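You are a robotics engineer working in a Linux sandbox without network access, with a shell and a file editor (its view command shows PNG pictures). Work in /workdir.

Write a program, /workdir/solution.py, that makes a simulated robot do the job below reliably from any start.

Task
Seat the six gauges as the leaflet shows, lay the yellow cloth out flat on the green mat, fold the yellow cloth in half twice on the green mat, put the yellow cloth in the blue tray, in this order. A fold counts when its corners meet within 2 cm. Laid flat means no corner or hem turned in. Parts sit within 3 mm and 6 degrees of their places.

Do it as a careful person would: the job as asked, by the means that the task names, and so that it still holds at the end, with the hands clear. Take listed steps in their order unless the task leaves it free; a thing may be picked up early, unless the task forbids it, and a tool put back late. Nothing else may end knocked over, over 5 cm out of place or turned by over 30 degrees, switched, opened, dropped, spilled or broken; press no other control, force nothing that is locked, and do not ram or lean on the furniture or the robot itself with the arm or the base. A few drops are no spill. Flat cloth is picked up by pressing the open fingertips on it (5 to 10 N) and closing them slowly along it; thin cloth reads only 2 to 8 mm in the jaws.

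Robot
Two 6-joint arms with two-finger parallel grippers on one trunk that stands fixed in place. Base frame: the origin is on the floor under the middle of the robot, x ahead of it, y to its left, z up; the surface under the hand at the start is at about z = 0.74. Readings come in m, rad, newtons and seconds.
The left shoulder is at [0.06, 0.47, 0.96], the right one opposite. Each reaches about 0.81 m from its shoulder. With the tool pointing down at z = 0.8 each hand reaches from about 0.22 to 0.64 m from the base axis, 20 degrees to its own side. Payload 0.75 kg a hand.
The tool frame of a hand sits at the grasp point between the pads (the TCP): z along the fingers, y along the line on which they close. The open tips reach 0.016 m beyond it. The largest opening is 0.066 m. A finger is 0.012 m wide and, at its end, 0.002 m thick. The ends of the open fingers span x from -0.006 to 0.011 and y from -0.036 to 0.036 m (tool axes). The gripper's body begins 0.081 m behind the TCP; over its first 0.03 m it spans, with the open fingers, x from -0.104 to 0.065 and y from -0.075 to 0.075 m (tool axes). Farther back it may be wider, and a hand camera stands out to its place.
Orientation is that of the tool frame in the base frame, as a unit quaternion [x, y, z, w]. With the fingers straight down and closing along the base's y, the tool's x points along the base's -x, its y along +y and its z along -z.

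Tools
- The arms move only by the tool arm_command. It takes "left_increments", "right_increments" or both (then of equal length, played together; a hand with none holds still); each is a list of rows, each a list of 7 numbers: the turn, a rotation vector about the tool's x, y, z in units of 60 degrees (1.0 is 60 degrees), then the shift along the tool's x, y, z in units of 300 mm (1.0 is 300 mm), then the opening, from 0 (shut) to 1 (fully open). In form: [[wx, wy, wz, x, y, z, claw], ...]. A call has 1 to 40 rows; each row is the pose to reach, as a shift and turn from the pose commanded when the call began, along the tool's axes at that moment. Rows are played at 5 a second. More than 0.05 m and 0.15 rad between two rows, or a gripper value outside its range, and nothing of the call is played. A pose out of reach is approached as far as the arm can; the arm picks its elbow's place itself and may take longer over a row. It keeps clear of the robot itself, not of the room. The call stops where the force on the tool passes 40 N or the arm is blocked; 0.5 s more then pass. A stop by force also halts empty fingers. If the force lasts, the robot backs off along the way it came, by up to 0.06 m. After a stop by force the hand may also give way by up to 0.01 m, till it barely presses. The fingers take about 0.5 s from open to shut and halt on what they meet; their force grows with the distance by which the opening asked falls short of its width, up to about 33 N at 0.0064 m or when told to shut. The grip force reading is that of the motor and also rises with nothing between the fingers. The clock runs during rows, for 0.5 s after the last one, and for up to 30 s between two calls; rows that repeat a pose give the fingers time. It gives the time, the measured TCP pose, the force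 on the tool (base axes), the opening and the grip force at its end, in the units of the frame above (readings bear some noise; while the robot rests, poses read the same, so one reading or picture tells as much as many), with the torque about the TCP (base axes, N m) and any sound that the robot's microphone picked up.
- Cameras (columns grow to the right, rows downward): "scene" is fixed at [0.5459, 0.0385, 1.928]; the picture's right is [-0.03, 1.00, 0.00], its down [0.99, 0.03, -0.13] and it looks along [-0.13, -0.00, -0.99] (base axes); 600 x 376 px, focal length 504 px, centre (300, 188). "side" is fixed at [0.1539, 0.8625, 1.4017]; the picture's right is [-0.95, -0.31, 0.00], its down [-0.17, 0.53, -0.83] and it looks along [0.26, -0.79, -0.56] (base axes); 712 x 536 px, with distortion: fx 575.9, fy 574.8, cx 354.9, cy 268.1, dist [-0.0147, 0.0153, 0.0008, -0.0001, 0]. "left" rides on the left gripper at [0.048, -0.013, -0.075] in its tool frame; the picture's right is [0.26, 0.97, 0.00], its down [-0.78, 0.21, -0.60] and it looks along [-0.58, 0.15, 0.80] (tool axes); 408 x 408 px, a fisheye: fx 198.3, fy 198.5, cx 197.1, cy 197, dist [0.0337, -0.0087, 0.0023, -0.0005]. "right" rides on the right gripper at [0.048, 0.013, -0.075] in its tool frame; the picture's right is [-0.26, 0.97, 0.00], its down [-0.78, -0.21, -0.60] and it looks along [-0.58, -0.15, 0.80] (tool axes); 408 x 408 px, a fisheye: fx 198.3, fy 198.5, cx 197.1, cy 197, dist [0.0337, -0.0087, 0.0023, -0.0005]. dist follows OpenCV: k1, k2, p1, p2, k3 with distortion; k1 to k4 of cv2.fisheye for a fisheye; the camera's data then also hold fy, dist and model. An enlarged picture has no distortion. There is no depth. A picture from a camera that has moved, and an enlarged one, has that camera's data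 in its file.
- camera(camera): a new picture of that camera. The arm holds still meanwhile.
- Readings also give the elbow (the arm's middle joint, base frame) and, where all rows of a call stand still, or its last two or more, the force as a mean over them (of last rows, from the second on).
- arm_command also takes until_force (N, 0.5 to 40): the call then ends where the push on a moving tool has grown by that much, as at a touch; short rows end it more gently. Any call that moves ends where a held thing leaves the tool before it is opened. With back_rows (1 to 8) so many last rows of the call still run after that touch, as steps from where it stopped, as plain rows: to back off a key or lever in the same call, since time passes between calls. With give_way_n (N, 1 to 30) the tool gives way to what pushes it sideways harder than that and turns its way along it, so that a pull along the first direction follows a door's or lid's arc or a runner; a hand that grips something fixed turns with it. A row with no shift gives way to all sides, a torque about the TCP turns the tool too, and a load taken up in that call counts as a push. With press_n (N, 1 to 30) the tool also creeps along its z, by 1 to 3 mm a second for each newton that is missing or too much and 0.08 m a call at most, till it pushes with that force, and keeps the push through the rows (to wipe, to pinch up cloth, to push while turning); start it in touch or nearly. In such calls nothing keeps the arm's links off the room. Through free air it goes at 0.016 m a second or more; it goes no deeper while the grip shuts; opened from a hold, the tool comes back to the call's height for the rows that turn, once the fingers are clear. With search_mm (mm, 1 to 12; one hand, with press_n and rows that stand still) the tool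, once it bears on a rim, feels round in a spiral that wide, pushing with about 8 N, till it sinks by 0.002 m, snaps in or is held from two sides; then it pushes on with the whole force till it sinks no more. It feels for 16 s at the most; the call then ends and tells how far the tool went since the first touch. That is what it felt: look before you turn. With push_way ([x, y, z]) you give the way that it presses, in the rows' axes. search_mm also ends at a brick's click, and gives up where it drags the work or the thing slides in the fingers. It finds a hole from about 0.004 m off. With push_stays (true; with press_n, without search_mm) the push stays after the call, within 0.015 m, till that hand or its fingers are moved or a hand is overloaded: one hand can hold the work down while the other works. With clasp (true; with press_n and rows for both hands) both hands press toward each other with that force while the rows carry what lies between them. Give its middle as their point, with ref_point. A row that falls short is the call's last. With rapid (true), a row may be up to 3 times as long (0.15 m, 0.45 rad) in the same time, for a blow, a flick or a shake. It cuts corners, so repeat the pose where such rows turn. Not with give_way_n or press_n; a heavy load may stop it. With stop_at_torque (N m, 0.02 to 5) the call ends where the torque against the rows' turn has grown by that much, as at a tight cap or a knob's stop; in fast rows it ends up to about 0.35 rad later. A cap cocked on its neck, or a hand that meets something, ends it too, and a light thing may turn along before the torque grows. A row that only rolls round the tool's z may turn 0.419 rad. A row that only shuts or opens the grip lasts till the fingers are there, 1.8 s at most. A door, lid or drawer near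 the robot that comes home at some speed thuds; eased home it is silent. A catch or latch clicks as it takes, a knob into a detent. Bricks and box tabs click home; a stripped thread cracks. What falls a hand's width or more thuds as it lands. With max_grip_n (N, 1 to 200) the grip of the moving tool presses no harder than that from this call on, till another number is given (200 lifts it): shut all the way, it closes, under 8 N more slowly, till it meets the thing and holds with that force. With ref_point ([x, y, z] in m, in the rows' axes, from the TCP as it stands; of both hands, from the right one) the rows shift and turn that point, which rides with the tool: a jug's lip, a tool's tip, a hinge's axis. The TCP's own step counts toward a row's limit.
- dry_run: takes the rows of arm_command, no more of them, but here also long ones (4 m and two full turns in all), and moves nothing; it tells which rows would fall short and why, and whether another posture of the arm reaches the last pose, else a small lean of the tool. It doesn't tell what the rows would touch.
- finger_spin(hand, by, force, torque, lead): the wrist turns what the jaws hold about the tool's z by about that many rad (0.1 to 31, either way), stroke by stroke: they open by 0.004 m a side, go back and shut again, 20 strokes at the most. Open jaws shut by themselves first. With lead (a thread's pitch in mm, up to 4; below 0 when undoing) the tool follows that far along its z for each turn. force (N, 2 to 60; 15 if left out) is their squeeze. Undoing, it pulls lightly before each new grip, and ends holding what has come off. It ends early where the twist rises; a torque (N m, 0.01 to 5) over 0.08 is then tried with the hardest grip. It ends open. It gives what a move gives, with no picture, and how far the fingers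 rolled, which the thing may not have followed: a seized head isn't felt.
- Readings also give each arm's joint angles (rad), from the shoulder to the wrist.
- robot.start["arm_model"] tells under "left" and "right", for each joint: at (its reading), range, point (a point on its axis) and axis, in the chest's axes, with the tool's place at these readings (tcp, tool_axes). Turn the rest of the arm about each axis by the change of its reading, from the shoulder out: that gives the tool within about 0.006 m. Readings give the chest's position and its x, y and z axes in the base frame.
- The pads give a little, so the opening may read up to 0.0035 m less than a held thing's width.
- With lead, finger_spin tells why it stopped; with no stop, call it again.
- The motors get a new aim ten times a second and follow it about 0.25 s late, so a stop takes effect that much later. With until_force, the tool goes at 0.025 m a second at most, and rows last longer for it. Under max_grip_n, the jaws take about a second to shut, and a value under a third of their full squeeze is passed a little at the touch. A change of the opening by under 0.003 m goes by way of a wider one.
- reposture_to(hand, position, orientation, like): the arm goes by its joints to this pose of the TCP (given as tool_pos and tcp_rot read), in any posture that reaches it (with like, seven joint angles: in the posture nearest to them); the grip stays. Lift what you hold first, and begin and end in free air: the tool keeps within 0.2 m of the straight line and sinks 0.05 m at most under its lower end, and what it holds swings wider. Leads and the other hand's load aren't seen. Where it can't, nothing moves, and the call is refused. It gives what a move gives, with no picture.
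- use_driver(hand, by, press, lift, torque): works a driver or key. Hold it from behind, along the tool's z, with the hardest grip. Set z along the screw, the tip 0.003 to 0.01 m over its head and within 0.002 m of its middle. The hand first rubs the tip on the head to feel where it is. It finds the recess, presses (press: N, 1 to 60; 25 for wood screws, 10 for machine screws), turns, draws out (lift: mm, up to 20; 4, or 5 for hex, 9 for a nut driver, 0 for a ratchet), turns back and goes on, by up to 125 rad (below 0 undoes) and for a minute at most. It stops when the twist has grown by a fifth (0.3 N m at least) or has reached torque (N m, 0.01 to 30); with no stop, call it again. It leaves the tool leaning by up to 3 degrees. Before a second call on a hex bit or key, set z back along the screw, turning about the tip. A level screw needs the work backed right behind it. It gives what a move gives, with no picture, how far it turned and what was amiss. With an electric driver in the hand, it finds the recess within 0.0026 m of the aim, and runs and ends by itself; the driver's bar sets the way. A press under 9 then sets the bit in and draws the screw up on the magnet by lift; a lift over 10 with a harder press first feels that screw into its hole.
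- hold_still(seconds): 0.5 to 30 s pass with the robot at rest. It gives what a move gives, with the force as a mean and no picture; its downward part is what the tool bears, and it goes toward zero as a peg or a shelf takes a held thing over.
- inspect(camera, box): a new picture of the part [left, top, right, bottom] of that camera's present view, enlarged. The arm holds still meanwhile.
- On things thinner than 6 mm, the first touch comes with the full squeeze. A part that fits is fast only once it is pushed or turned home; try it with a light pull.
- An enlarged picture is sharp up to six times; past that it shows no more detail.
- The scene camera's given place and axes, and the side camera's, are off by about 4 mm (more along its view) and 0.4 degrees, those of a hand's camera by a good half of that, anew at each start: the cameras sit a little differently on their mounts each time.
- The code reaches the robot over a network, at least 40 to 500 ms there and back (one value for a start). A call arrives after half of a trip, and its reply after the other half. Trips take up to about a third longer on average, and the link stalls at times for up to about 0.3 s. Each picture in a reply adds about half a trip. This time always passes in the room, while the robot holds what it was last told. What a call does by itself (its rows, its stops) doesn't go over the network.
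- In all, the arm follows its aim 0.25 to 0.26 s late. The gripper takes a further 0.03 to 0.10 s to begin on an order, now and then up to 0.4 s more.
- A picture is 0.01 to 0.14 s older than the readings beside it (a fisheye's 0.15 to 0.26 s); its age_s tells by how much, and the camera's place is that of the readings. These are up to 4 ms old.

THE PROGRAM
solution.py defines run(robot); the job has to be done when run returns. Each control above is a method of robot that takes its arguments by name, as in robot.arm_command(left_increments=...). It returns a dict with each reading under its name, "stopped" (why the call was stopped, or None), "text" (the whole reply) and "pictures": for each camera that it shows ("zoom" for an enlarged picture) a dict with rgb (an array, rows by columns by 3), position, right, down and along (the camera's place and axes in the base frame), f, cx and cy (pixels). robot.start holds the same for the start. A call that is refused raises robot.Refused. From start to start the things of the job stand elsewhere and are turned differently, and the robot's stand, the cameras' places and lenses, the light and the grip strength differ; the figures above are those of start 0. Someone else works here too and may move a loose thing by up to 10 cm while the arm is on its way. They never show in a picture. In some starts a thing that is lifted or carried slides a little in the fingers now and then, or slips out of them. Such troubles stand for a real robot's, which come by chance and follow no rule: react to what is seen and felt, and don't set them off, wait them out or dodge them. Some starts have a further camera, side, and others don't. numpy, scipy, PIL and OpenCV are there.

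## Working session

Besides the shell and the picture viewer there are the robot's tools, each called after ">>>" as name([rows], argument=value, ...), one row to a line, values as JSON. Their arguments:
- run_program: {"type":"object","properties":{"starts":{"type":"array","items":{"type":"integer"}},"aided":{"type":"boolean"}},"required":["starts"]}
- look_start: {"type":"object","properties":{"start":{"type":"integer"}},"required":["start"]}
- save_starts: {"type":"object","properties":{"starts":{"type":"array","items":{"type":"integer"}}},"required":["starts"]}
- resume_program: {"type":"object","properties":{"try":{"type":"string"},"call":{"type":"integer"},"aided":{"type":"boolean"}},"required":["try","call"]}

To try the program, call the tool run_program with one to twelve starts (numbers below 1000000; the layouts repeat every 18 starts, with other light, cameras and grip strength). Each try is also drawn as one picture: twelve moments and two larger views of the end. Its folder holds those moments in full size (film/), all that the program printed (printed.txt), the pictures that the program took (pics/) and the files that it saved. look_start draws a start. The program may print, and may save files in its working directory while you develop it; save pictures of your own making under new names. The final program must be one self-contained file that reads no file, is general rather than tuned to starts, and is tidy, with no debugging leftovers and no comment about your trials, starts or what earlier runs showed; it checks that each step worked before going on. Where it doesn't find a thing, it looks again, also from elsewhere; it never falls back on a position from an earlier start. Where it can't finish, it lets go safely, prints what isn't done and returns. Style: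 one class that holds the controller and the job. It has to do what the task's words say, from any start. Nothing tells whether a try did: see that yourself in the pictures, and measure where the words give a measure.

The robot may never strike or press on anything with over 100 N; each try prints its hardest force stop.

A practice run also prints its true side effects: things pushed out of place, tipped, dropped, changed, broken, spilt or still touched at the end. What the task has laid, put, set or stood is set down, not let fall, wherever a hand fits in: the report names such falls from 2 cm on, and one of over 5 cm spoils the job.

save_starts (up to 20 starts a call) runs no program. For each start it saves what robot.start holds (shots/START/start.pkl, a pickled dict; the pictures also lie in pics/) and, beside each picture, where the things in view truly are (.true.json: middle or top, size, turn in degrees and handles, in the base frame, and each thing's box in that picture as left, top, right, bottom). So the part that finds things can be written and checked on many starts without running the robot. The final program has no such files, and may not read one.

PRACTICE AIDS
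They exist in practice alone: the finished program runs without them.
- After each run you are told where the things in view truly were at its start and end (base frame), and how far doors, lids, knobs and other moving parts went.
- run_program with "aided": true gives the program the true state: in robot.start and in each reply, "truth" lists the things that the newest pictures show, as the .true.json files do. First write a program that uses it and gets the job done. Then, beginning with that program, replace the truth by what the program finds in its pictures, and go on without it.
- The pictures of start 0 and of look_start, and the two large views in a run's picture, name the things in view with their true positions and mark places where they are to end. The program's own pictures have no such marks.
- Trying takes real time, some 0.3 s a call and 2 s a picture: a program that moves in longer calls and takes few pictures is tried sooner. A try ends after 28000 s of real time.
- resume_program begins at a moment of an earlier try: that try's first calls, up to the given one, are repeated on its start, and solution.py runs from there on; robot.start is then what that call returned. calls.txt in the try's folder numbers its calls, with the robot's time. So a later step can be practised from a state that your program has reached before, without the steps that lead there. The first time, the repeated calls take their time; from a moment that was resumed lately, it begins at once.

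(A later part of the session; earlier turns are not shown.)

```bash
cd /workdir; cat src/p7_job.py; cat src/p6_fold.py
```

```text
#BEGIN CONSTANTS
MOST_CLOTH_MOVES = 60
#END CONSTANTS
    # ---------------------------------------------------------------- the job

    def is_strip(self, cloth):
        """Whether the cloth lies on the mat as a strip of half its size, with its long sides across the robot's view."""
        corners, sides, short = self.measure(cloth, 0)
        self.log("STRIP?", cloth["area"] / 0.09, sides * 1e3, short * 1e3)  #dbg
        return (0.45 < cloth["area"] / CLOTH_SIDE ** 2 < 0.58 and np.abs(sides[::2] - CLOTH_SIDE).max() < 0.025
                and np.abs(sides[1::2] - 0.155).max() < 0.025 and short.max() < 0.025
                and abs(wrap(heading(corners[0] - corners[1]) - 90)) < 20)

    def is_quarter(self, cloth):
        """Whether the cloth lies folded to a square of a quarter of its size."""
        corners, sides, short = self.measure(cloth, QUARTER_PLACES[self.far_hand()][2])
        self.log("QUARTER?", cloth["area"] / 0.09, sides * 1e3, short * 1e3)  #dbg
        return 0.2 < cloth["area"] / CLOTH_SIDE ** 2 < 0.3 and np.abs(sides - 0.15).max() < 0.035 and short.max() < 0.03

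    def in_tray(self, cloth):
        middle, yaw = self.tray
        return np.abs((cloth["outline"] - middle) @ np.array([way(yaw), way(yaw + 90)]).T).max() < TRAY_SIDE / 2 - 0.003

    def work_on_strip(self, cloth):
        """Evens the strip's layers, or folds it again once they are even."""
        self.touch_ups += 1
        shorts, aside = self.layer_offsets(cloth)
        misfit = max(abs(shorts.mean() - HEM_STEP) / 0.003, np.ptp(shorts) / 0.008, abs(aside) / 0.007)
        if misfit < 0.8 + 0.2 * self.touch_ups:
            self.fold_again(cloth)
            self.folds, self.touch_ups = 2, 0
        else:
            self.slide_layer(cloth, shorts, aside)

    def work_on_quarter(self, cloth):
        """Evens the quarter's halves, pats its tip once they are even, and then puts it away."""
        self.touch_ups += 1
        if self.patted:
            self.half_offset(cloth)  #dbg
            self.put_away(cloth)
            return
        cross, axes, offset = self.half_offset(cloth)
        if length(offset) > 0.007 + 0.002 * self.touch_ups and self.touch_ups < 4:
            self.slide_half(cross, axes, offset)
        else:
            self.patted = True
            self.pat(*self.quarter_corners(cloth)[0], 0.006)

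    def work_on_cloth(self, cloth):
        """Makes the next move with the cloth as it lies now; a fold that has come out badly is undone.
        Returns whether the cloth is done."""
        if self.folds == 2 and self.is_quarter(cloth):
            if self.in_tray(cloth):
                return True
            if self.touch_ups < 8:
                self.work_on_quarter(cloth)
                return False
        if self.folds == 1 and self.touch_ups < 6 and self.is_strip(cloth):
            self.work_on_strip(cloth)
            return False
        self.folds = self.touch_ups = 0
        self.patted = not self.patted and cloth["area"] > 0.91 * CLOTH_SIDE ** 2
        if self.patted and self.pat_corners(cloth):
            return False
        self.patted = False
        if self.lies_flat(cloth):
            self.fold_once(cloth)
            self.folds, self.shares = 1, []
        else:
            self.open_further(cloth)
        return False

    def do_cloth(self):
        """Lays the cloth flat, folds it twice and puts it into the tray, with a look before each move."""
        for _ in range(MOST_CLOTH_MOVES):
            try:
                cloth = self.look_at_cloth()
                self.trace_cloth(f"n{self.robot._n}f{self.folds}", cloth)  #dbg
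                if self.work_on_cloth(cloth):
                    return
            except Trouble as trouble:
                print("Trying again:", trouble)
                self.log("TROUBLE", trouble)  #dbg
                with contextlib.suppress(Trouble):
                    self.recover_cloth()
        raise Trouble("the yellow cloth is not folded and in the tray")

    def persist(self, step):
        """Does a step that only looks, up to three times until it works."""
        for _ in range(2):
            try:
                return step()
            except (Trouble, self.robot.Refused) as trouble:
                print("Looking again:", trouble)
                self.log("TROUBLE look", trouble)  #dbg
        return step()

    def run(self):
        """Does the whole job in its order, and leaves the hands clear."""
        undone = ["seat the six gauges", "lay the yellow cloth flat, fold it twice and put it in the blue tray"]
        try:
            self.persist(self.survey)
            self.persist(self.calibrate)
            for step in self.seat_gauges, self.do_cloth:
                step()
                undone.pop(0)
        except (Trouble, self.robot.Refused) as trouble:
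            print("Giving up:", trouble)
            self.log("FAILED", trouble)  #dbg
            with contextlib.suppress(Trouble, self.robot.Refused):
                self.free_hand()
                self.recover_cloth()
        with contextlib.suppress(Trouble, self.robot.Refused):
            self.park(*HANDS)
        print("Not done: " + "; ".join(undone) if undone else "All done.")
#BEGIN CONSTANTS
HEM_STEP = 0.007
HEM_DEPTH = 0.004
CREASE_DEPTH = 0.001
CREASE_OPENING = 0.04
HALF_LINE_BIAS = 0.002
DOUBLE_GRIP = 10
SPRING_BACK = 0.004
STRIPE_STEP = 0.0745
STRIPE_BIAS = 0.0025
QUARTER_PLACES = {"left": (0.014, -0.005, -12), "right": (0.041, -0.11, 35)}
STRADDLE_WIDTH = 0.046
LONG_REACH = 0.576
FIRST_DRAPE = ((0.17, 0.15, 10), (0.15, 0.118, 15), (0.08, 0.088, 20), (0.035, 0.045, 25), (0, 0.013, 30))
SECOND_DRAPE = ((0.185, 0.15, 20), (0.163, 0.118, 20), (0.09, 0.088, 15), (0.04, 0.045, 15), (0, 0.015, 15))
TRAY_CURVE = ((-0.2, 0.018), (-0.165, 0.043), (0.05, 0.042), (0.09, 0.008))
#END CONSTANTS
    # ---------------------------------------------------------------- folding the cloth and putting it away

    def stripe_near(self, view, point, across, reach=0.018, span=0.025):
        """How far from a point, in the direction across, one of the cloth's red stripes runs, or None."""
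        slides, runs = np.arange(-0.04, 0.0401, MAP_STEP), np.arange(-span, span, MAP_STEP)
        points = point[:2] + slides[:, None, None] * across + runs[:, None] * [-across[1], across[0]]
        cells = np.moveaxis((points - view["origin"]) / MAP_STEP, -1, 0)
        inside = ndimage.map_coordinates(cv2.erode(view["mask"].astype(np.uint8), disc(3)), cells, order=0) > 0
        red = ndimage.map_coordinates(self.tints(view["image"])[0], cells, order=1)
        sums, counts = (red * inside).sum(1), inside.sum(1) + 1e-6
        fine, coarse = (ndimage.gaussian_filter1d(sums, sigma) / ndimage.gaussian_filter1d(counts, sigma) for sigma in (1.5, 7))
        peaks = (fine - coarse) * (np.abs(slides) < reach) * (counts > 8)
        self.log("stripe", slides[peaks.argmax()], peaks.max())  #dbg
        return slides[peaks.argmax()] if peaks.max() > 0.012 else None

    @staticmethod
    def edge_near(view, point, outward):
        """Where the cloth's outline truly runs at about this point of one of its sides."""
        outs, runs = np.arange(-0.03, 0.0301, MAP_STEP), np.arange(-0.022, 0.0221, MAP_STEP)
        points = point[:2] + outs[:, None, None] * outward + runs[:, None] * [-outward[1], outward[0]]
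        inside = ndimage.map_coordinates(view["mask"].astype(np.uint8), np.moveaxis((points - view["origin"]) / MAP_STEP, -1, 0), order=0) > 0
        ends = [outs[column].max() for column in inside.T if column.any()]
        return point[:2] + outward * (np.median(ends) if ends else 0)

    def find_stripe_bias(self, cloth):
        """Notes how far ahead and to the left of the flat cloth's middle its stripes cross."""
        corners = self.corners_of(cloth, 0)
        middle, ahead = corners.mean(0), unit(corners[2:].sum(0) - corners[:2].sum(0))
        axes = np.array([ahead, [-ahead[1], ahead[0]]])
        slides = [[self.stripe_near(cloth, middle + part * STRIPE_STEP * across, across, 0.015, 0.12) or 0 for part in (-1, 1)] for across in axes]
        self.stripe_bias = np.clip(1.5 * np.mean(slides, 1), -STRIPE_BIAS, STRIPE_BIAS)
        self.log("BIAS", np.array(slides) * 1e3, self.stripe_bias * 1e3)  #dbg

    def middle_of_side(self, cloth, first, last):
        """Where the middle stripe meets the side between two corners in anticlockwise order, and the side's outward direction."""
        along = unit(last - first)
        outward = np.array([along[1], -along[0]])
        point = self.edge_near(cloth, (first + last) / 2, outward)
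        return point + along * (self.stripe_near(cloth, point - 0.025 * outward, along) or 0), outward

    def hover_on_stripe(self, poses, bias):
        """Brings both hands over the cloth's half line, each set on it by the stripe that its own camera shows, less a bias."""
        for hand, picture in self.hover_over(poses).items():
            place, axes = poses[hand]["to"], poses[hand]["axes"]
            point, across = at(place + axes @ [TIP_CORNER, 0, TIP_LENGTH], MAT_Z + 0.003), unit(axes[:2, 1])
            view = self.glance(hand, picture, point)
            shift = across * (self.stripe_near(view, point, across, 0.012) or 0) - bias
            self.log("recentre", hand, shift * 1e3)  #dbg
            poses[hand]["to"] = place + at(shift, 0)

    def plan_drape(self, poses, crease, curve, facing=0, righting=0, stretch=0.0):
        """Routes that lift the cloth by two pinches, so that it hangs double, turn it to a facing, and draw it in until
        its crease is at a place. Hands that lean to one side are righted by so many degrees on the way."""
        hold = self.hold_of(poses)

        def step(middle, height, turned, most_tilt):
            def plan(choice):
                gap, tilt, splay = choice
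                axes = {hand: turn([0, -np.radians(tilt), 0]) @ turn([-np.radians(splay * SIDE[hand] + righting * turned), 0, 0])
                        @ turn(-UP * np.radians(hold.yaw)) @ poses[hand]["axes"] for hand in HANDS}
                path = [(middle, MAT_Z + height, hold.yaw + turned * (facing - hold.yaw))]
                return self.abreast(hold._replace(span=0.99 * hold.span + stretch, axes=axes), path, gap)

            return self.first_feasible(plan, itertools.product((0.044, 0.036, 0.028), np.arange(most_tilt, -1, -5), range(0, 19, 2)))

        start = crease + curve[0][0] * way(facing)
        steps = [step(hold.middle + part * (start - hold.middle), 0.155, turned, curve[0][2] * turned)
                 for part, turned in ((0.1, 0.08), (0.4, 0.35), (0.75, 0.7))]
        steps += [step(crease + back * way(facing), height, 1, tilt) for back, height, tilt in curve]
        return {hand: [step[hand][0] for step in steps] for hand in HANDS}

    def far_hand(self):
        """The hand on whose side the strip is laid, so that it can reach across it."""
        return HANDS[int(self.mat[1] < 0)]

    def crease_place(self, y, play):
        """Where a crease is laid: near the mat's near edge, and as near to y as this much play on the mat allows."""
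        return np.array([max(self.mat[0] - 0.172, 0.33), np.clip(y, self.mat[1] - play, self.mat[1] + play)])

    def drape(self, routes):
        self.check_hold(*HANDS)
        self.trace_corners("pinched")  #dbg
        self.move(pace=0.02, rest=4, **{hand: route[:4] for hand, route in routes.items()})
        self.check_hold(*HANDS)
        self.trace_corners("hanging")  #dbg
        self.move(pace=0.02, **{hand: route[4:] for hand, route in routes.items()})
        self.let_go(*HANDS)

    def fold_once(self, cloth):
        """Folds the flat cloth along its half line, into a strip whose crease faces the robot."""
        corners, poses = self.corners_of(cloth, 0), {}
        across = unit(corners[0] + corners[3] - corners[1] - corners[2])
        for hand, side in zip(HANDS, ([3, 0], [1, 2])):
            point, outward = self.middle_of_side(cloth, *corners[side])
            poses[hand] = self.plan_pinch(hand, point - 0.014 * outward, heading(across) - 90, heading(-outward))[1]
        if not all(poses.values()):
            raise Trouble("the cloth's half line is out of reach")
        routes = self.plan_drape(poses, self.crease_place(0.08 * SIDE[self.far_hand()], 0.038), FIRST_DRAPE)
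        self.find_stripe_bias(cloth)
        self.hover_on_stripe(poses, self.stripe_bias[0] * way(heading(across) - 90))
        self.touch_down(poses)
        self.gather(HANDS, LIGHT_GRIP)
        self.drape(routes)

    def layer_offsets(self, cloth):
        """How far the strip's upper layer falls short of the lower one at its left and right end, and how far
        to the left it lies. The stripes on the upper layer tell."""
        corners = self.corners_of(cloth, 0)
        along = unit(corners[0] - corners[1])
        outward, parts, shorts = np.array([along[1], -along[0]]), np.array([0.125, 0.375, 0.625, 0.875]), []
        for part in parts:
            crease, hem = (self.edge_near(cloth, left + part * (right - left), sign * outward)
                           for left, right, sign in ((*corners[:2], -1), (*corners[:1:-1], 1)))
            slide = self.stripe_near(cloth, hem - (STRIPE_STEP - self.stripe_bias[0] + 0.015) * outward, -outward, 0.025)
            if slide is None:
                raise Trouble("the folded cloth does not show its stripes")
            overhang = max(0, 2 * (hem - crease) @ outward - CLOTH_SIDE - 0.002) if slide < -0.011 else 0
            shorts.append(slide + 0.015 - overhang)
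        middle = corners[2:].mean(0) + 0.04 * unit(corners[:2].sum(0) - corners[2:].sum(0)) + self.stripe_bias[1] * along
        aside = self.stripe_near(cloth, middle, along, 0.025, 0.02) or 0
        self.log("OFFSETS", np.array(shorts) * 1e3, np.polyval(np.polyfit(parts, shorts, 1), [0, 1]) * 1e3, 2.6 * aside * 1e3)  #dbg
        return np.polyval(np.polyfit(parts, shorts, 1), [0, 1]), 2.6 * aside

    def slide_layer(self, cloth, shorts, aside):
        """Drags the strip's upper layer with pressing fingertips until it lies square on the lower one, a small step short."""
        corners, poses, shifts = self.corners_of(cloth, 0), {}, {}
        yaw = heading(corners[0] - corners[1]) - 90
        for hand, part in zip(HANDS, (0.2, 0.8)):
            excess = np.interp(part, [0, 1], shorts) - HEM_STEP
            excess += SPRING_BACK * np.sign(excess)
            point = corners[0] + part * (corners[1] - corners[0]) + (0.1 if excess > 0 else 0.06) * way(yaw)
            poses[hand] = self.plan_pinch(hand, point, yaw + 90, yaw)[1]
            shifts[hand] = excess * way(yaw) - aside * way(yaw + 90)
        if not all(poses.values()):
            raise Trouble("the folded cloth is out of reach")
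        self.hover_over(poses)
        self.touch_down(poses, 4)
        self.press(4, **{hand: [{"by": at(shift, 0)}, {"rows": 2}] for hand, shift in shifts.items()})
        self.lift_off(*HANDS)

    def plan_edge_pinch(self, hand, point, yaw, least_pitch, opening):
        """A pinch that closes square to a heading and leans along it, with the fingertips' lower corners at a point."""
        for pitch, aside in itertools.product(range(least_pitch, 48, 2), (0, 3)):
            axes = tool_axes(yaw - aside * SIDE[hand], pitch)
            place = at(point, MAT_Z) - axes @ [TIP_CORNER, 0, TIP_LENGTH]
            if self.stretch(hand, place, axes)[0] < LONG_REACH:
                return {"to": place, "axes": axes, "claw": opening / MAX_OPENING}
        raise Trouble("the middle of the folded cloth is out of reach")

    def plan_second_fold(self, cloth):
        """Pinches at the middles of the strip's long sides, and routes to fold it by them. The far fingertips stand on
        the step between the two hems, so that they take both layers."""
        corners, far = self.corners_of(cloth, 0), self.far_hand()
        (crease, inward), (hem, outward) = self.middle_of_side(cloth, *corners[:2]), self.middle_of_side(cloth, *corners[2:])
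        yaw = heading(outward - inward)
        poses = {hand: self.plan_edge_pinch(hand, hem - HEM_DEPTH * outward, yaw, 14, PINCH_OPENING) if hand == far else
                 self.plan_edge_pinch(hand, crease - CREASE_DEPTH * inward, yaw, 44, CREASE_OPENING) for hand in HANDS}
        self.log("GAP", self.hand_gap([(pose["to"], pose["axes"]) for pose in poses.values()]), *[round(np.degrees(np.arccos(-pose["axes"][2, 2]))) for pose in poses.values()])  #dbg
        ahead, y, facing = QUARTER_PLACES[far]
        return poses, self.plan_drape(poses, self.crease_place(y, 0.1) + [ahead, 0], SECOND_DRAPE, facing, 10 * SIDE[far], 0.003), yaw

    def fold_again(self, cloth):
        """Folds the strip across its middle."""
        poses, routes, yaw = self.plan_second_fold(cloth)
        far = self.far_hand()
        self.hover_on_stripe(poses, (self.stripe_bias[1] + HALF_LINE_BIAS * SIDE[far]) * way(yaw + 90))
        self.touch_down(poses)
        for hand in sorted(HANDS, key=lambda hand: hand == far):
            self.jaws([hand], GATHERED, rows=6)
        self.jaws(HANDS, 0, DOUBLE_GRIP)
        self.lift_off(*HANDS)
        self.log("PINCH", *[f"{self.opening(h) * 1e3:.1f}" for h in HANDS]); self.trace_tips("pin", HANDS)  #dbg
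        self.drape(routes)

    def quarter_corners(self, cloth):
        """The twice folded cloth's tip, where its four own corners meet, and the corner after it clockwise, nearer the tray;
        each with its outward direction."""
        far = self.far_hand()
        corners = self.corners_of(cloth, QUARTER_PLACES[far][2])
        return [(corners[index], unit(corners[index] - corners[index - 2])) for index in ((3, 2) if far == "left" else (2, 1))]

    def stripe_line(self, cloth, middle, across):
        """A point on the stripe that runs near a point, square to the direction across, and the stripe's direction."""
        along, runs = np.array([-across[1], across[0]]), np.array([-0.045, -0.02, 0.02, 0.045])
        middle = middle + across * (self.stripe_near(cloth, middle, across, 0.03, 0.04) or 0)
        slope, slide = np.polyfit(runs, [self.stripe_near(cloth, middle + run * along, across, 0.012, 0.013) or 0 for run in runs], 1)
        return middle + slide * across, unit(along + slope * across)

    def half_offset(self, cloth):
        """The point where the stripes on the quarter's top layer cross, their directions toward its open end and toward
        its hems, and how far along these the lower half's corners lie from the upper half's. The outline tells."""
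        far = self.far_hand()
        corners = self.corners_of(cloth, QUARTER_PLACES[far][2])
        ahead = unit(corners[2:].sum(0) - corners[:2].sum(0))
        rough = np.array([ahead, SIDE[far] * np.array([-ahead[1], ahead[0]])])
        points, axes = np.array([self.stripe_line(cloth, corners.mean(0), across) for across in rough[::-1]]).swapaxes(0, 1)
        axes *= np.sign((axes * rough).sum(1, keepdims=True))
        cross = points[0] + axes[0] * np.linalg.solve(axes.T, points[1] - points[0])[0]
        outline = np.linalg.solve(axes.T, (cloth["outline"] - cross).T)
        along, aside = (outline[axis, np.abs(outline[1 - axis] - 0.042) < 0.012] for axis in (0, 1))
        if min(np.ptp(along), np.ptp(aside)) < 0.1:
            raise Trouble("the folded cloth does not show its stripes")
        crease, hem, fold = np.median(along[along < 0]), np.median(aside[aside > 0]), np.median(aside[aside < 0])
        offset = np.array([2 * (crease + 0.0725), 0.75 * (hem + fold - 0.014)])
        self.log("HALF", offset * 1e3); self.trace_quarter(cross, axes)  #dbg
        return cross, axes, offset

    def slide_half(self, cross, axes, offset):
        """Drags the quarter's upper half with pressing fingertips until it covers the lower one."""
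        shift = 0.8 * offset @ axes
        hand, pose = self.plan_touch(cross + [0.015, 0.035] @ axes, heading(axes[1]))
        self.hover_over({hand: pose})
        self.touch_down({hand: dict(pose, to=pose["to"] + UP * 0.005)}, 4)
        self.press(4, **{hand: [{"by": at(shift + SPRING_BACK * unit(shift), 0)}, {"rows": 2}]})
        self.lift_off(hand, by=0.05)

    def plan_straddle(self, cloth, tip, outward):
        """A pinch by the right hand that takes all layers at a corner: a finger stands on the mat at each side of it."""
        for aside, pitch in itertools.product(sorted(range(-24, 25, 4), key=abs), sorted(range(-36, 37, 3), key=abs)):
            frame = np.array([-way(heading(outward) + aside), way(heading(outward) + aside + 90)])
            depths, sides = frame @ (cloth["outline"] - tip).T
            depth = next(depth for depth in depths.min() + np.arange(0.04, 0, -0.001) if np.ptp(sides[depths < depth]) < STRADDLE_WIDTH)
            point = tip + [depth - 0.002, (sides[depths < depth].min() + sides[depths < depth].max()) / 2] @ frame
            pose = self.tips_to(at(point, MAT_Z), tool_axes(heading(outward) + aside, pitch), claw=1.0)
            if self.stretch("right", pose["to"], pose["axes"])[0] < LONG_REACH:
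                self.log("STRADDLE", aside, pitch, round((depth - depths.min()) * 1e3))  #dbg
                return pose
        raise Trouble("the folded cloth's corners are out of reach")

    def put_away(self, cloth):
        """Takes all layers at a closed corner, and slides the folded cloth over the rim into the tray.
        It is kept low and flat, for if it hung, its creases would roll."""
        (corner, outward), (middle, yaw) = self.quarter_corners(cloth)[1], self.tray
        pose = self.plan_straddle(cloth, corner, outward)
        start, entry = corner - 0.02 * outward, middle + TRAY_CURVE[0][0] * way(yaw - 45)
        path = [(start + part * (entry - start), TRAY_CURVE[0][1], part) for part in (0.35, 0.7)]
        path += [(middle + far * way(yaw - 45), height, 1) for far, height in TRAY_CURVE]
        swing = UP * np.radians(wrap(yaw - 45 - heading(outward)))
        route = [self.first_feasible(lambda give: self.within_reach("right", at(point + give * way(yaw + 135), MAT_Z + height + give / 3),
                                                                    turn(swing * turned) @ pose["axes"], LONG_REACH), np.arange(0, 0.031, 0.003))
                 for point, height, turned in path]
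        self.log("LEANS", np.degrees(swing[2]), heading(pose["axes"][:, 1]) - 90, [round(np.degrees(np.arccos(-p["axes"][2, 2]))) for p in route])  #dbg
        self.hover_over({"right": pose})
        self.touch_down({"right": pose})
        self.gather(["right"], FIRM_GRIP)
        self.trace_corners("clamped")  #dbg
        self.move(pace=0.012, right=route[:3])
        self.check_hold("right")
        self.trace_corners("dragged")  #dbg
        self.move(pace=0.012, right=route[3:])
        self.let_go("right")
```

```bash
cd /workdir; for s in 84 86 87 89 90 91 92 93 95; do echo "== $s  nflat $(grep -c 'FLAT?' runs/157_start$s/log.txt)"; grep -E "PAT|FOLD1|OFFSETS|HALF|QK|TROUBLE|PINCH" runs/157_start$s/log.txt | awk '/FOLD1/{f=1} f' | cut -c1-130 | sed -e 's/ t[0-9]* w/ w/' | head -30; done
```

```text
== 84  nflat 15
[c377 w1003] FOLD1
[c389 w1029] PINCH l2.8mm/4N r2.8mm/5N
[c402 w1062] OFFSETS [-1. -3. -2. -1.] [-1.9 -1.5] -2.6
[c412 w1081] OFFSETS [7. 5. 5. 5.] [6.7 4.3] 9.021e-14
[c421 w1117] PINCH 2.5 2.2
[c444 w1185] PINCH l2.5mm/7N r12.6mm/6N
[c456 w1209] TROUBLE stopped in row 4 (right hand): the held thing left the tool; the commanded pose is now the measured one
[c477 w1271] PINCH l2.5mm/7N r2.8mm/5N
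[c495 w1312] PINCH l2.0mm/4N r2.2mm/5N
[c505 w1338] PAT [0. 2. 3.]
[c538 w1403] PINCH l2.5mm/7N r2.5mm/6N
[c556 w1449] PINCH l2.0mm/5N r2.5mm/5N
[c566 w1483] PAT [1. 3.]
[c583 w1515] FOLD1
[c595 w1546] PINCH l2.8mm/5N r2.8mm/5N
[c608 w1578] OFFSETS [ 0. -1. 0. -2.] [ 0.3 -1.7] -2.6
[c618 w1604] OFFSETS [6. 7. 8. 5.] [6.9 6.1] -2.6
[c627 w1635] PINCH 2.5 2.2
[c640 w1675] HALF [ 7.6 21.3]
[c640 w1675] QK g36 xy33 (-1 17 1) (-1 27 3) (0 7 6) (1 -5 18)
[c649 w1693] HALF [ 4.1 14.8]
[c649 w1693] QK g31 xy27 (-6 3 1) (-6 18 3) (-3 -1 5) (0 -7 20)
[c658 w1711] HALF [4.6 7.9]
[c658 w1711] QK g27 xy21 (-8 -1 1) (-8 13 3) (-4 -5 3) (0 -6 20)
[c667 w1723] HALF [4.7 7.5]
[c667 w1723] QK g25 xy19 (-8 -2 1) (-7 12 2) (-3 -4 4) (-1 -5 19)
[c676 w1743] PINCH r3.4mm/6N
== 86  nflat 8
[c297 w810] FOLD1
[c309 w835] PINCH l2.9mm/3N r1.9mm/4N
[c322 w863] OFFSETS [-1. 2. 5. 8.] [-2.5 9.5] -10.4
[c332 w883] OFFSETS [ 7. 5. 1. -3.] [ 9.3 -4.3] 9.021e-14
[c342 w902] OFFSETS [ 9. 10. 9. 6.] [10.5 6.5] -2.6
[c352 w936] PINCH 0.0 2.2
[c354 w938] TROUBLE the left hand does not hold the cloth
[c371 w972] PINCH l2.5mm/6N r11.8mm/7N
[c387 w1004] PAT [0. 1. 3.]
[c401 w1030] TROUBLE the yellow cloth is out of reach
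[c409 w1037] FOLD1
[c420 w1062] PINCH l2.9mm/3N r2.4mm/3N
[c433 w1090] OFFSETS [1. 0. 0. 0.] [ 0.85 -0.35] 9.021e-14
[c443 w1108] OFFSETS [9. 8. 8. 3.] [10.6 3.4] 9.021e-14
[c452 w1141] PINCH 2.2 2.2
[c465 w1183] HALF [-6. -6.1]
[c465 w1183] QK g14 xy14 (-12 -1 2) (-12 -3 1) (-14 2 5) (-8 -10 7)
[c474 w1196] HALF [-7.2 -5.9]
[c474 w1196] QK g13 xy13 (-14 0 2) (-14 -4 1) (-13 2 4) (-8 -9 6)
[c483 w1217] PINCH r2.5mm/7N
== 87  nflat 7
[c299 w810] FOLD1
[c310 w833] PINCH l2.8mm/5N r2.8mm/3N
[c323 w865] OFFSETS [1. 0. 1. 0.] [0.9 0.1] -2.6
[c333 w887] OFFSETS [6. 6. 6. 6.] [6. 6.] 9.021e-14
[c343 w919] PINCH 3.2 2.4
[c356 w958] HALF [-7.9 -9. ]
[c356 w958] QK g20 xy15 (-18 -2 1) (-3 -4 1) (-2 -6 15) (-4 -9 12)
[c365 w974] HALF [-6.1 -5.2]
[c365 w974] QK g18 xy14 (-14 0 1) (0 -1 1) (-5 -7 15) (-5 -8 13)
[c374 w988] HALF [-7.9 -5.8]
[c374 w988] QK g17 xy14 (-16 0 1) (-1 -1 1) (-3 -5 10) (-5 -4 9)
[c383 w1009] PINCH r4.0mm/4N
== 89  nflat 18
[c662 w1568] FOLD1
[c672 w1591] PINCH l2.8mm/4N r2.8mm/4N
[c685 w1622] OFFSETS [ 6. 3. 0. -1.] [ 6.8 -2.8] 5.2
[c695 w1642] OFFSETS [7. 5. 7. 7.] [6.1 6.9] 9.021e-14
[c705 w1671] PINCH 2.1 1.6
[c718 w1705] HALF [31.6 -1. ]
[c718 w1705] QK g31 xy29 (23 -2 23) (9 -7 13) (-5 -2 12) (0 -12 21)
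[c727 w1724] HALF [10.4 -3.4]
[c727 w1724] QK g25 xy23 (2 -6 22) (-9 -11 12) (-20 -6 12) (-2 -14 22)
[c736 w1739] HALF [10.8 -2.7]
[c736 w1739] QK g24 xy24 (6 -3 9) (-9 -8 2) (-17 -3 9) (1 -12 15)
[c745 w1763] PINCH r4.2mm/4N
== 90  nflat 8
[c356 w907] FOLD1
[c366 w930] PINCH l2.8mm/5N r3.0mm/3N
[c379 w965] OFFSETS [-1. -1. -1. -1.] [-1. -1.] 5.2
[c389 w982] OFFSETS [6. 4. 6. 5.] [5.5 5.1] 2.6
[c399 w1018] PINCH 5.5 2.3
[c412 w1060] HALF [-15.2 -1.1]
[c412 w1060] QK g23 xy22 (-19 3 1) (-17 5 2) (-5 -4 6) (-1 -8 8)
[c421 w1079] HALF [-7. -4.3]
[c421 w1079] QK g16 xy13 (-9 0 2) (-6 1 2) (-1 -6 8) (-3 -11 11)
[c430 w1093] HALF [-7.7 -5.1]
[c430 w1093] QK g14 xy13 (-9 0 2) (-6 2 3) (0 -5 6) (-2 -10 9)
[c439 w1115] PINCH r4.4mm/4N
== 91  nflat 15
[c404 w1031] FOLD1
[c414 w1054] PINCH l3.0mm/3N r3.0mm/5N
[c427 w1083] OFFSETS [ 0. -1. -1. -1.] [-0.15 -1.35] 9.021e-14
[c437 w1104] OFFSETS [5. 6. 7. 9.] [4.2 9.4] 9.021e-14
[c448 w1131] PINCH 0.0 2.2
[c450 w1133] TROUBLE the left hand does not hold the cloth
[c467 w1170] PINCH l2.6mm/7N r10.7mm/14N
[c490 w1220] PINCH l2.6mm/5N r0.0mm/15N
[c498 w1241] PINCH r1.9mm/4N
[c508 w1269] PAT [0.]
[c527 w1301] PINCH l2.6mm/7N r2.6mm/7N
[c544 w1341] PINCH l1.9mm/4N r2.2mm/4N
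[c554 w1369] PAT [3.]
[c564 w1381] FOLD1
[c575 w1403] PINCH l3.7mm/2N r3.0mm/4N
[c588 w1430] OFFSETS [ 2. -3. -1. -1.] [ 0.7 -2.1] 9.021e-14
[c598 w1449] OFFSETS [7. 4. 5. 6.] [5.9 5.1] -2.6
[c607 w1484] PINCH 2.2 2.2
[c620 w1527] HALF [ -6.1 -11.3]
[c620 w1527] QK g17 xy17 (-4 -22 1) (-6 -5 1) (-4 -8 2) (-1 -9 12)
[c629 w1546] HALF [-6.3 -1.6]
[c629 w1546] QK g16 xy16 (-4 -14 1) (-5 1 1) (-4 0 3) (-4 -6 11)
[c638 w1562] HALF [-7. -6.7]
[c638 w1562] QK g16 xy16 (-4 -18 1) (-6 -2 1) (-2 -4 1) (-3 -8 9)
[c647 w1582] PINCH r3.3mm/7N
== 92  nflat 6
[c267 w705] FOLD1
[c278 w730] PINCH l2.7mm/4N r2.7mm/4N
[c291 w758] OFFSETS [15. 3. -3. -2.] [14.7 -8.1] 5.2
[c301 w779] OFFSETS [ 2. -1. 2. 5.] [-0.4 4.4] -7.8
[c311 w798] OFFSETS [9. 6. 4. 7.] [8.1 4.9] 9.021e-14
[c320 w835] PINCH 1.8 2.4
[c333 w879] HALF [-6.9 -2.5]
[c333 w879] QK g24 xy24 (-22 -2 1) (-13 -10 1) (-7 -9 7) (-2 -15 7)
[c342 w895] HALF [-6.3 -3.2]
[c342 w895] QK g24 xy24 (-23 -2 1) (-13 -11 1) (-6 -9 1) (-3 -15 3)
[c352 w921] PINCH r4.8mm/5N
== 93  nflat 4
[c218 w553] FOLD1
[c229 w576] PINCH l2.9mm/5N r2.9mm/3N
[c242 w607] OFFSETS [ 1. 2. -1. 0.] [ 1.7 -0.7] -5.2
[c252 w625] OFFSETS [6. 7. 6. 6.] [6.5 6.1] -7.8
[c262 w674] PINCH 8.7 2.3
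[c275 w712] HALF [-2.5 -9.7]
[c275 w712] QK g13 xy12 (-9 -2 2) (-6 -3 5) (-3 -3 7) (1 -8 9)
[c284 w732] HALF [-1.8 2.1]
[c284 w732] QK g18 xy18 (-11 6 2) (-7 6 5) (-7 5 7) (0 -7 8)
[c293 w745] HALF [-2.3 2.3]
[c293 w745] QK g20 xy19 (-11 6 2) (-8 6 5) (-5 7 6) (0 -7 9)
[c302 w763] PINCH r4.9mm/6N
== 95  nflat 13
[c465 w1243] FOLD1
[c477 w1269] PINCH l2.7mm/4N r2.7mm/4N
[c490 w1299] OFFSETS [ 0. -2. -1. -1.] [-0.6 -1.4] 2.6
[c500 w1318] OFFSETS [ 2. 5. 6. 10.] [ 0.8 10.8] 9.021e-14
[c510 w1335] OFFSETS [4. 6. 4. 5.] [4.6 5. ] 9.021e-14
[c520 w1359] PINCH 1.9 2.2
[c533 w1399] HALF [ 25.6 -30.1]
[c533 w1399] QK g43 xy43 (15 -42 1) (8 -39 2) (-7 -4 1) (-6 -7 11)
[c542 w1417] HALF [ 23. -18.]
[c542 w1417] QK g38 xy38 (5 -28 1) (0 -27 3) (-15 3 1) (-8 -8 19)
[c551 w1437] HALF [ 4.6 -8.3]
[c551 w1437] QK g30 xy30 (-17 -11 1) (-11 -19 1) (-24 7 4) (-8 -9 21)
[c560 w1451] HALF [ 1.3 -8.4]
[c560 w1451] QK g33 xy33 (-18 -11 1) (-10 -21 1) (-24 8 2) (-6 -9 17)
[c568 w1468] PINCH r3.0mm/0N
[c571 w1473] TROUBLE stopped in row 1 (right hand): the held thing left the tool; the commanded pose is now the measured one
[c578 w1487] HALF [ 1. -7.7]
[c578 w1487] QK g33 xy33 (-18 -11 1) (-9 -21 1) (-24 8 2) (-5 -10 17)
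[c586 w1518] PINCH r15.9mm/0N
[c589 w1523] TROUBLE stopped in row 1 (right hand): the held thing left the tool; the commanded pose is now the measured one
[c596 w1536] HALF [ 1. -5.9]
[c596 w1536] QK g32 xy32 (-17 -10 1) (-8 -20 1) (-22 8 2) (-4 -9 17)
[c604 w1564] PINCH r27.0mm/0N
```

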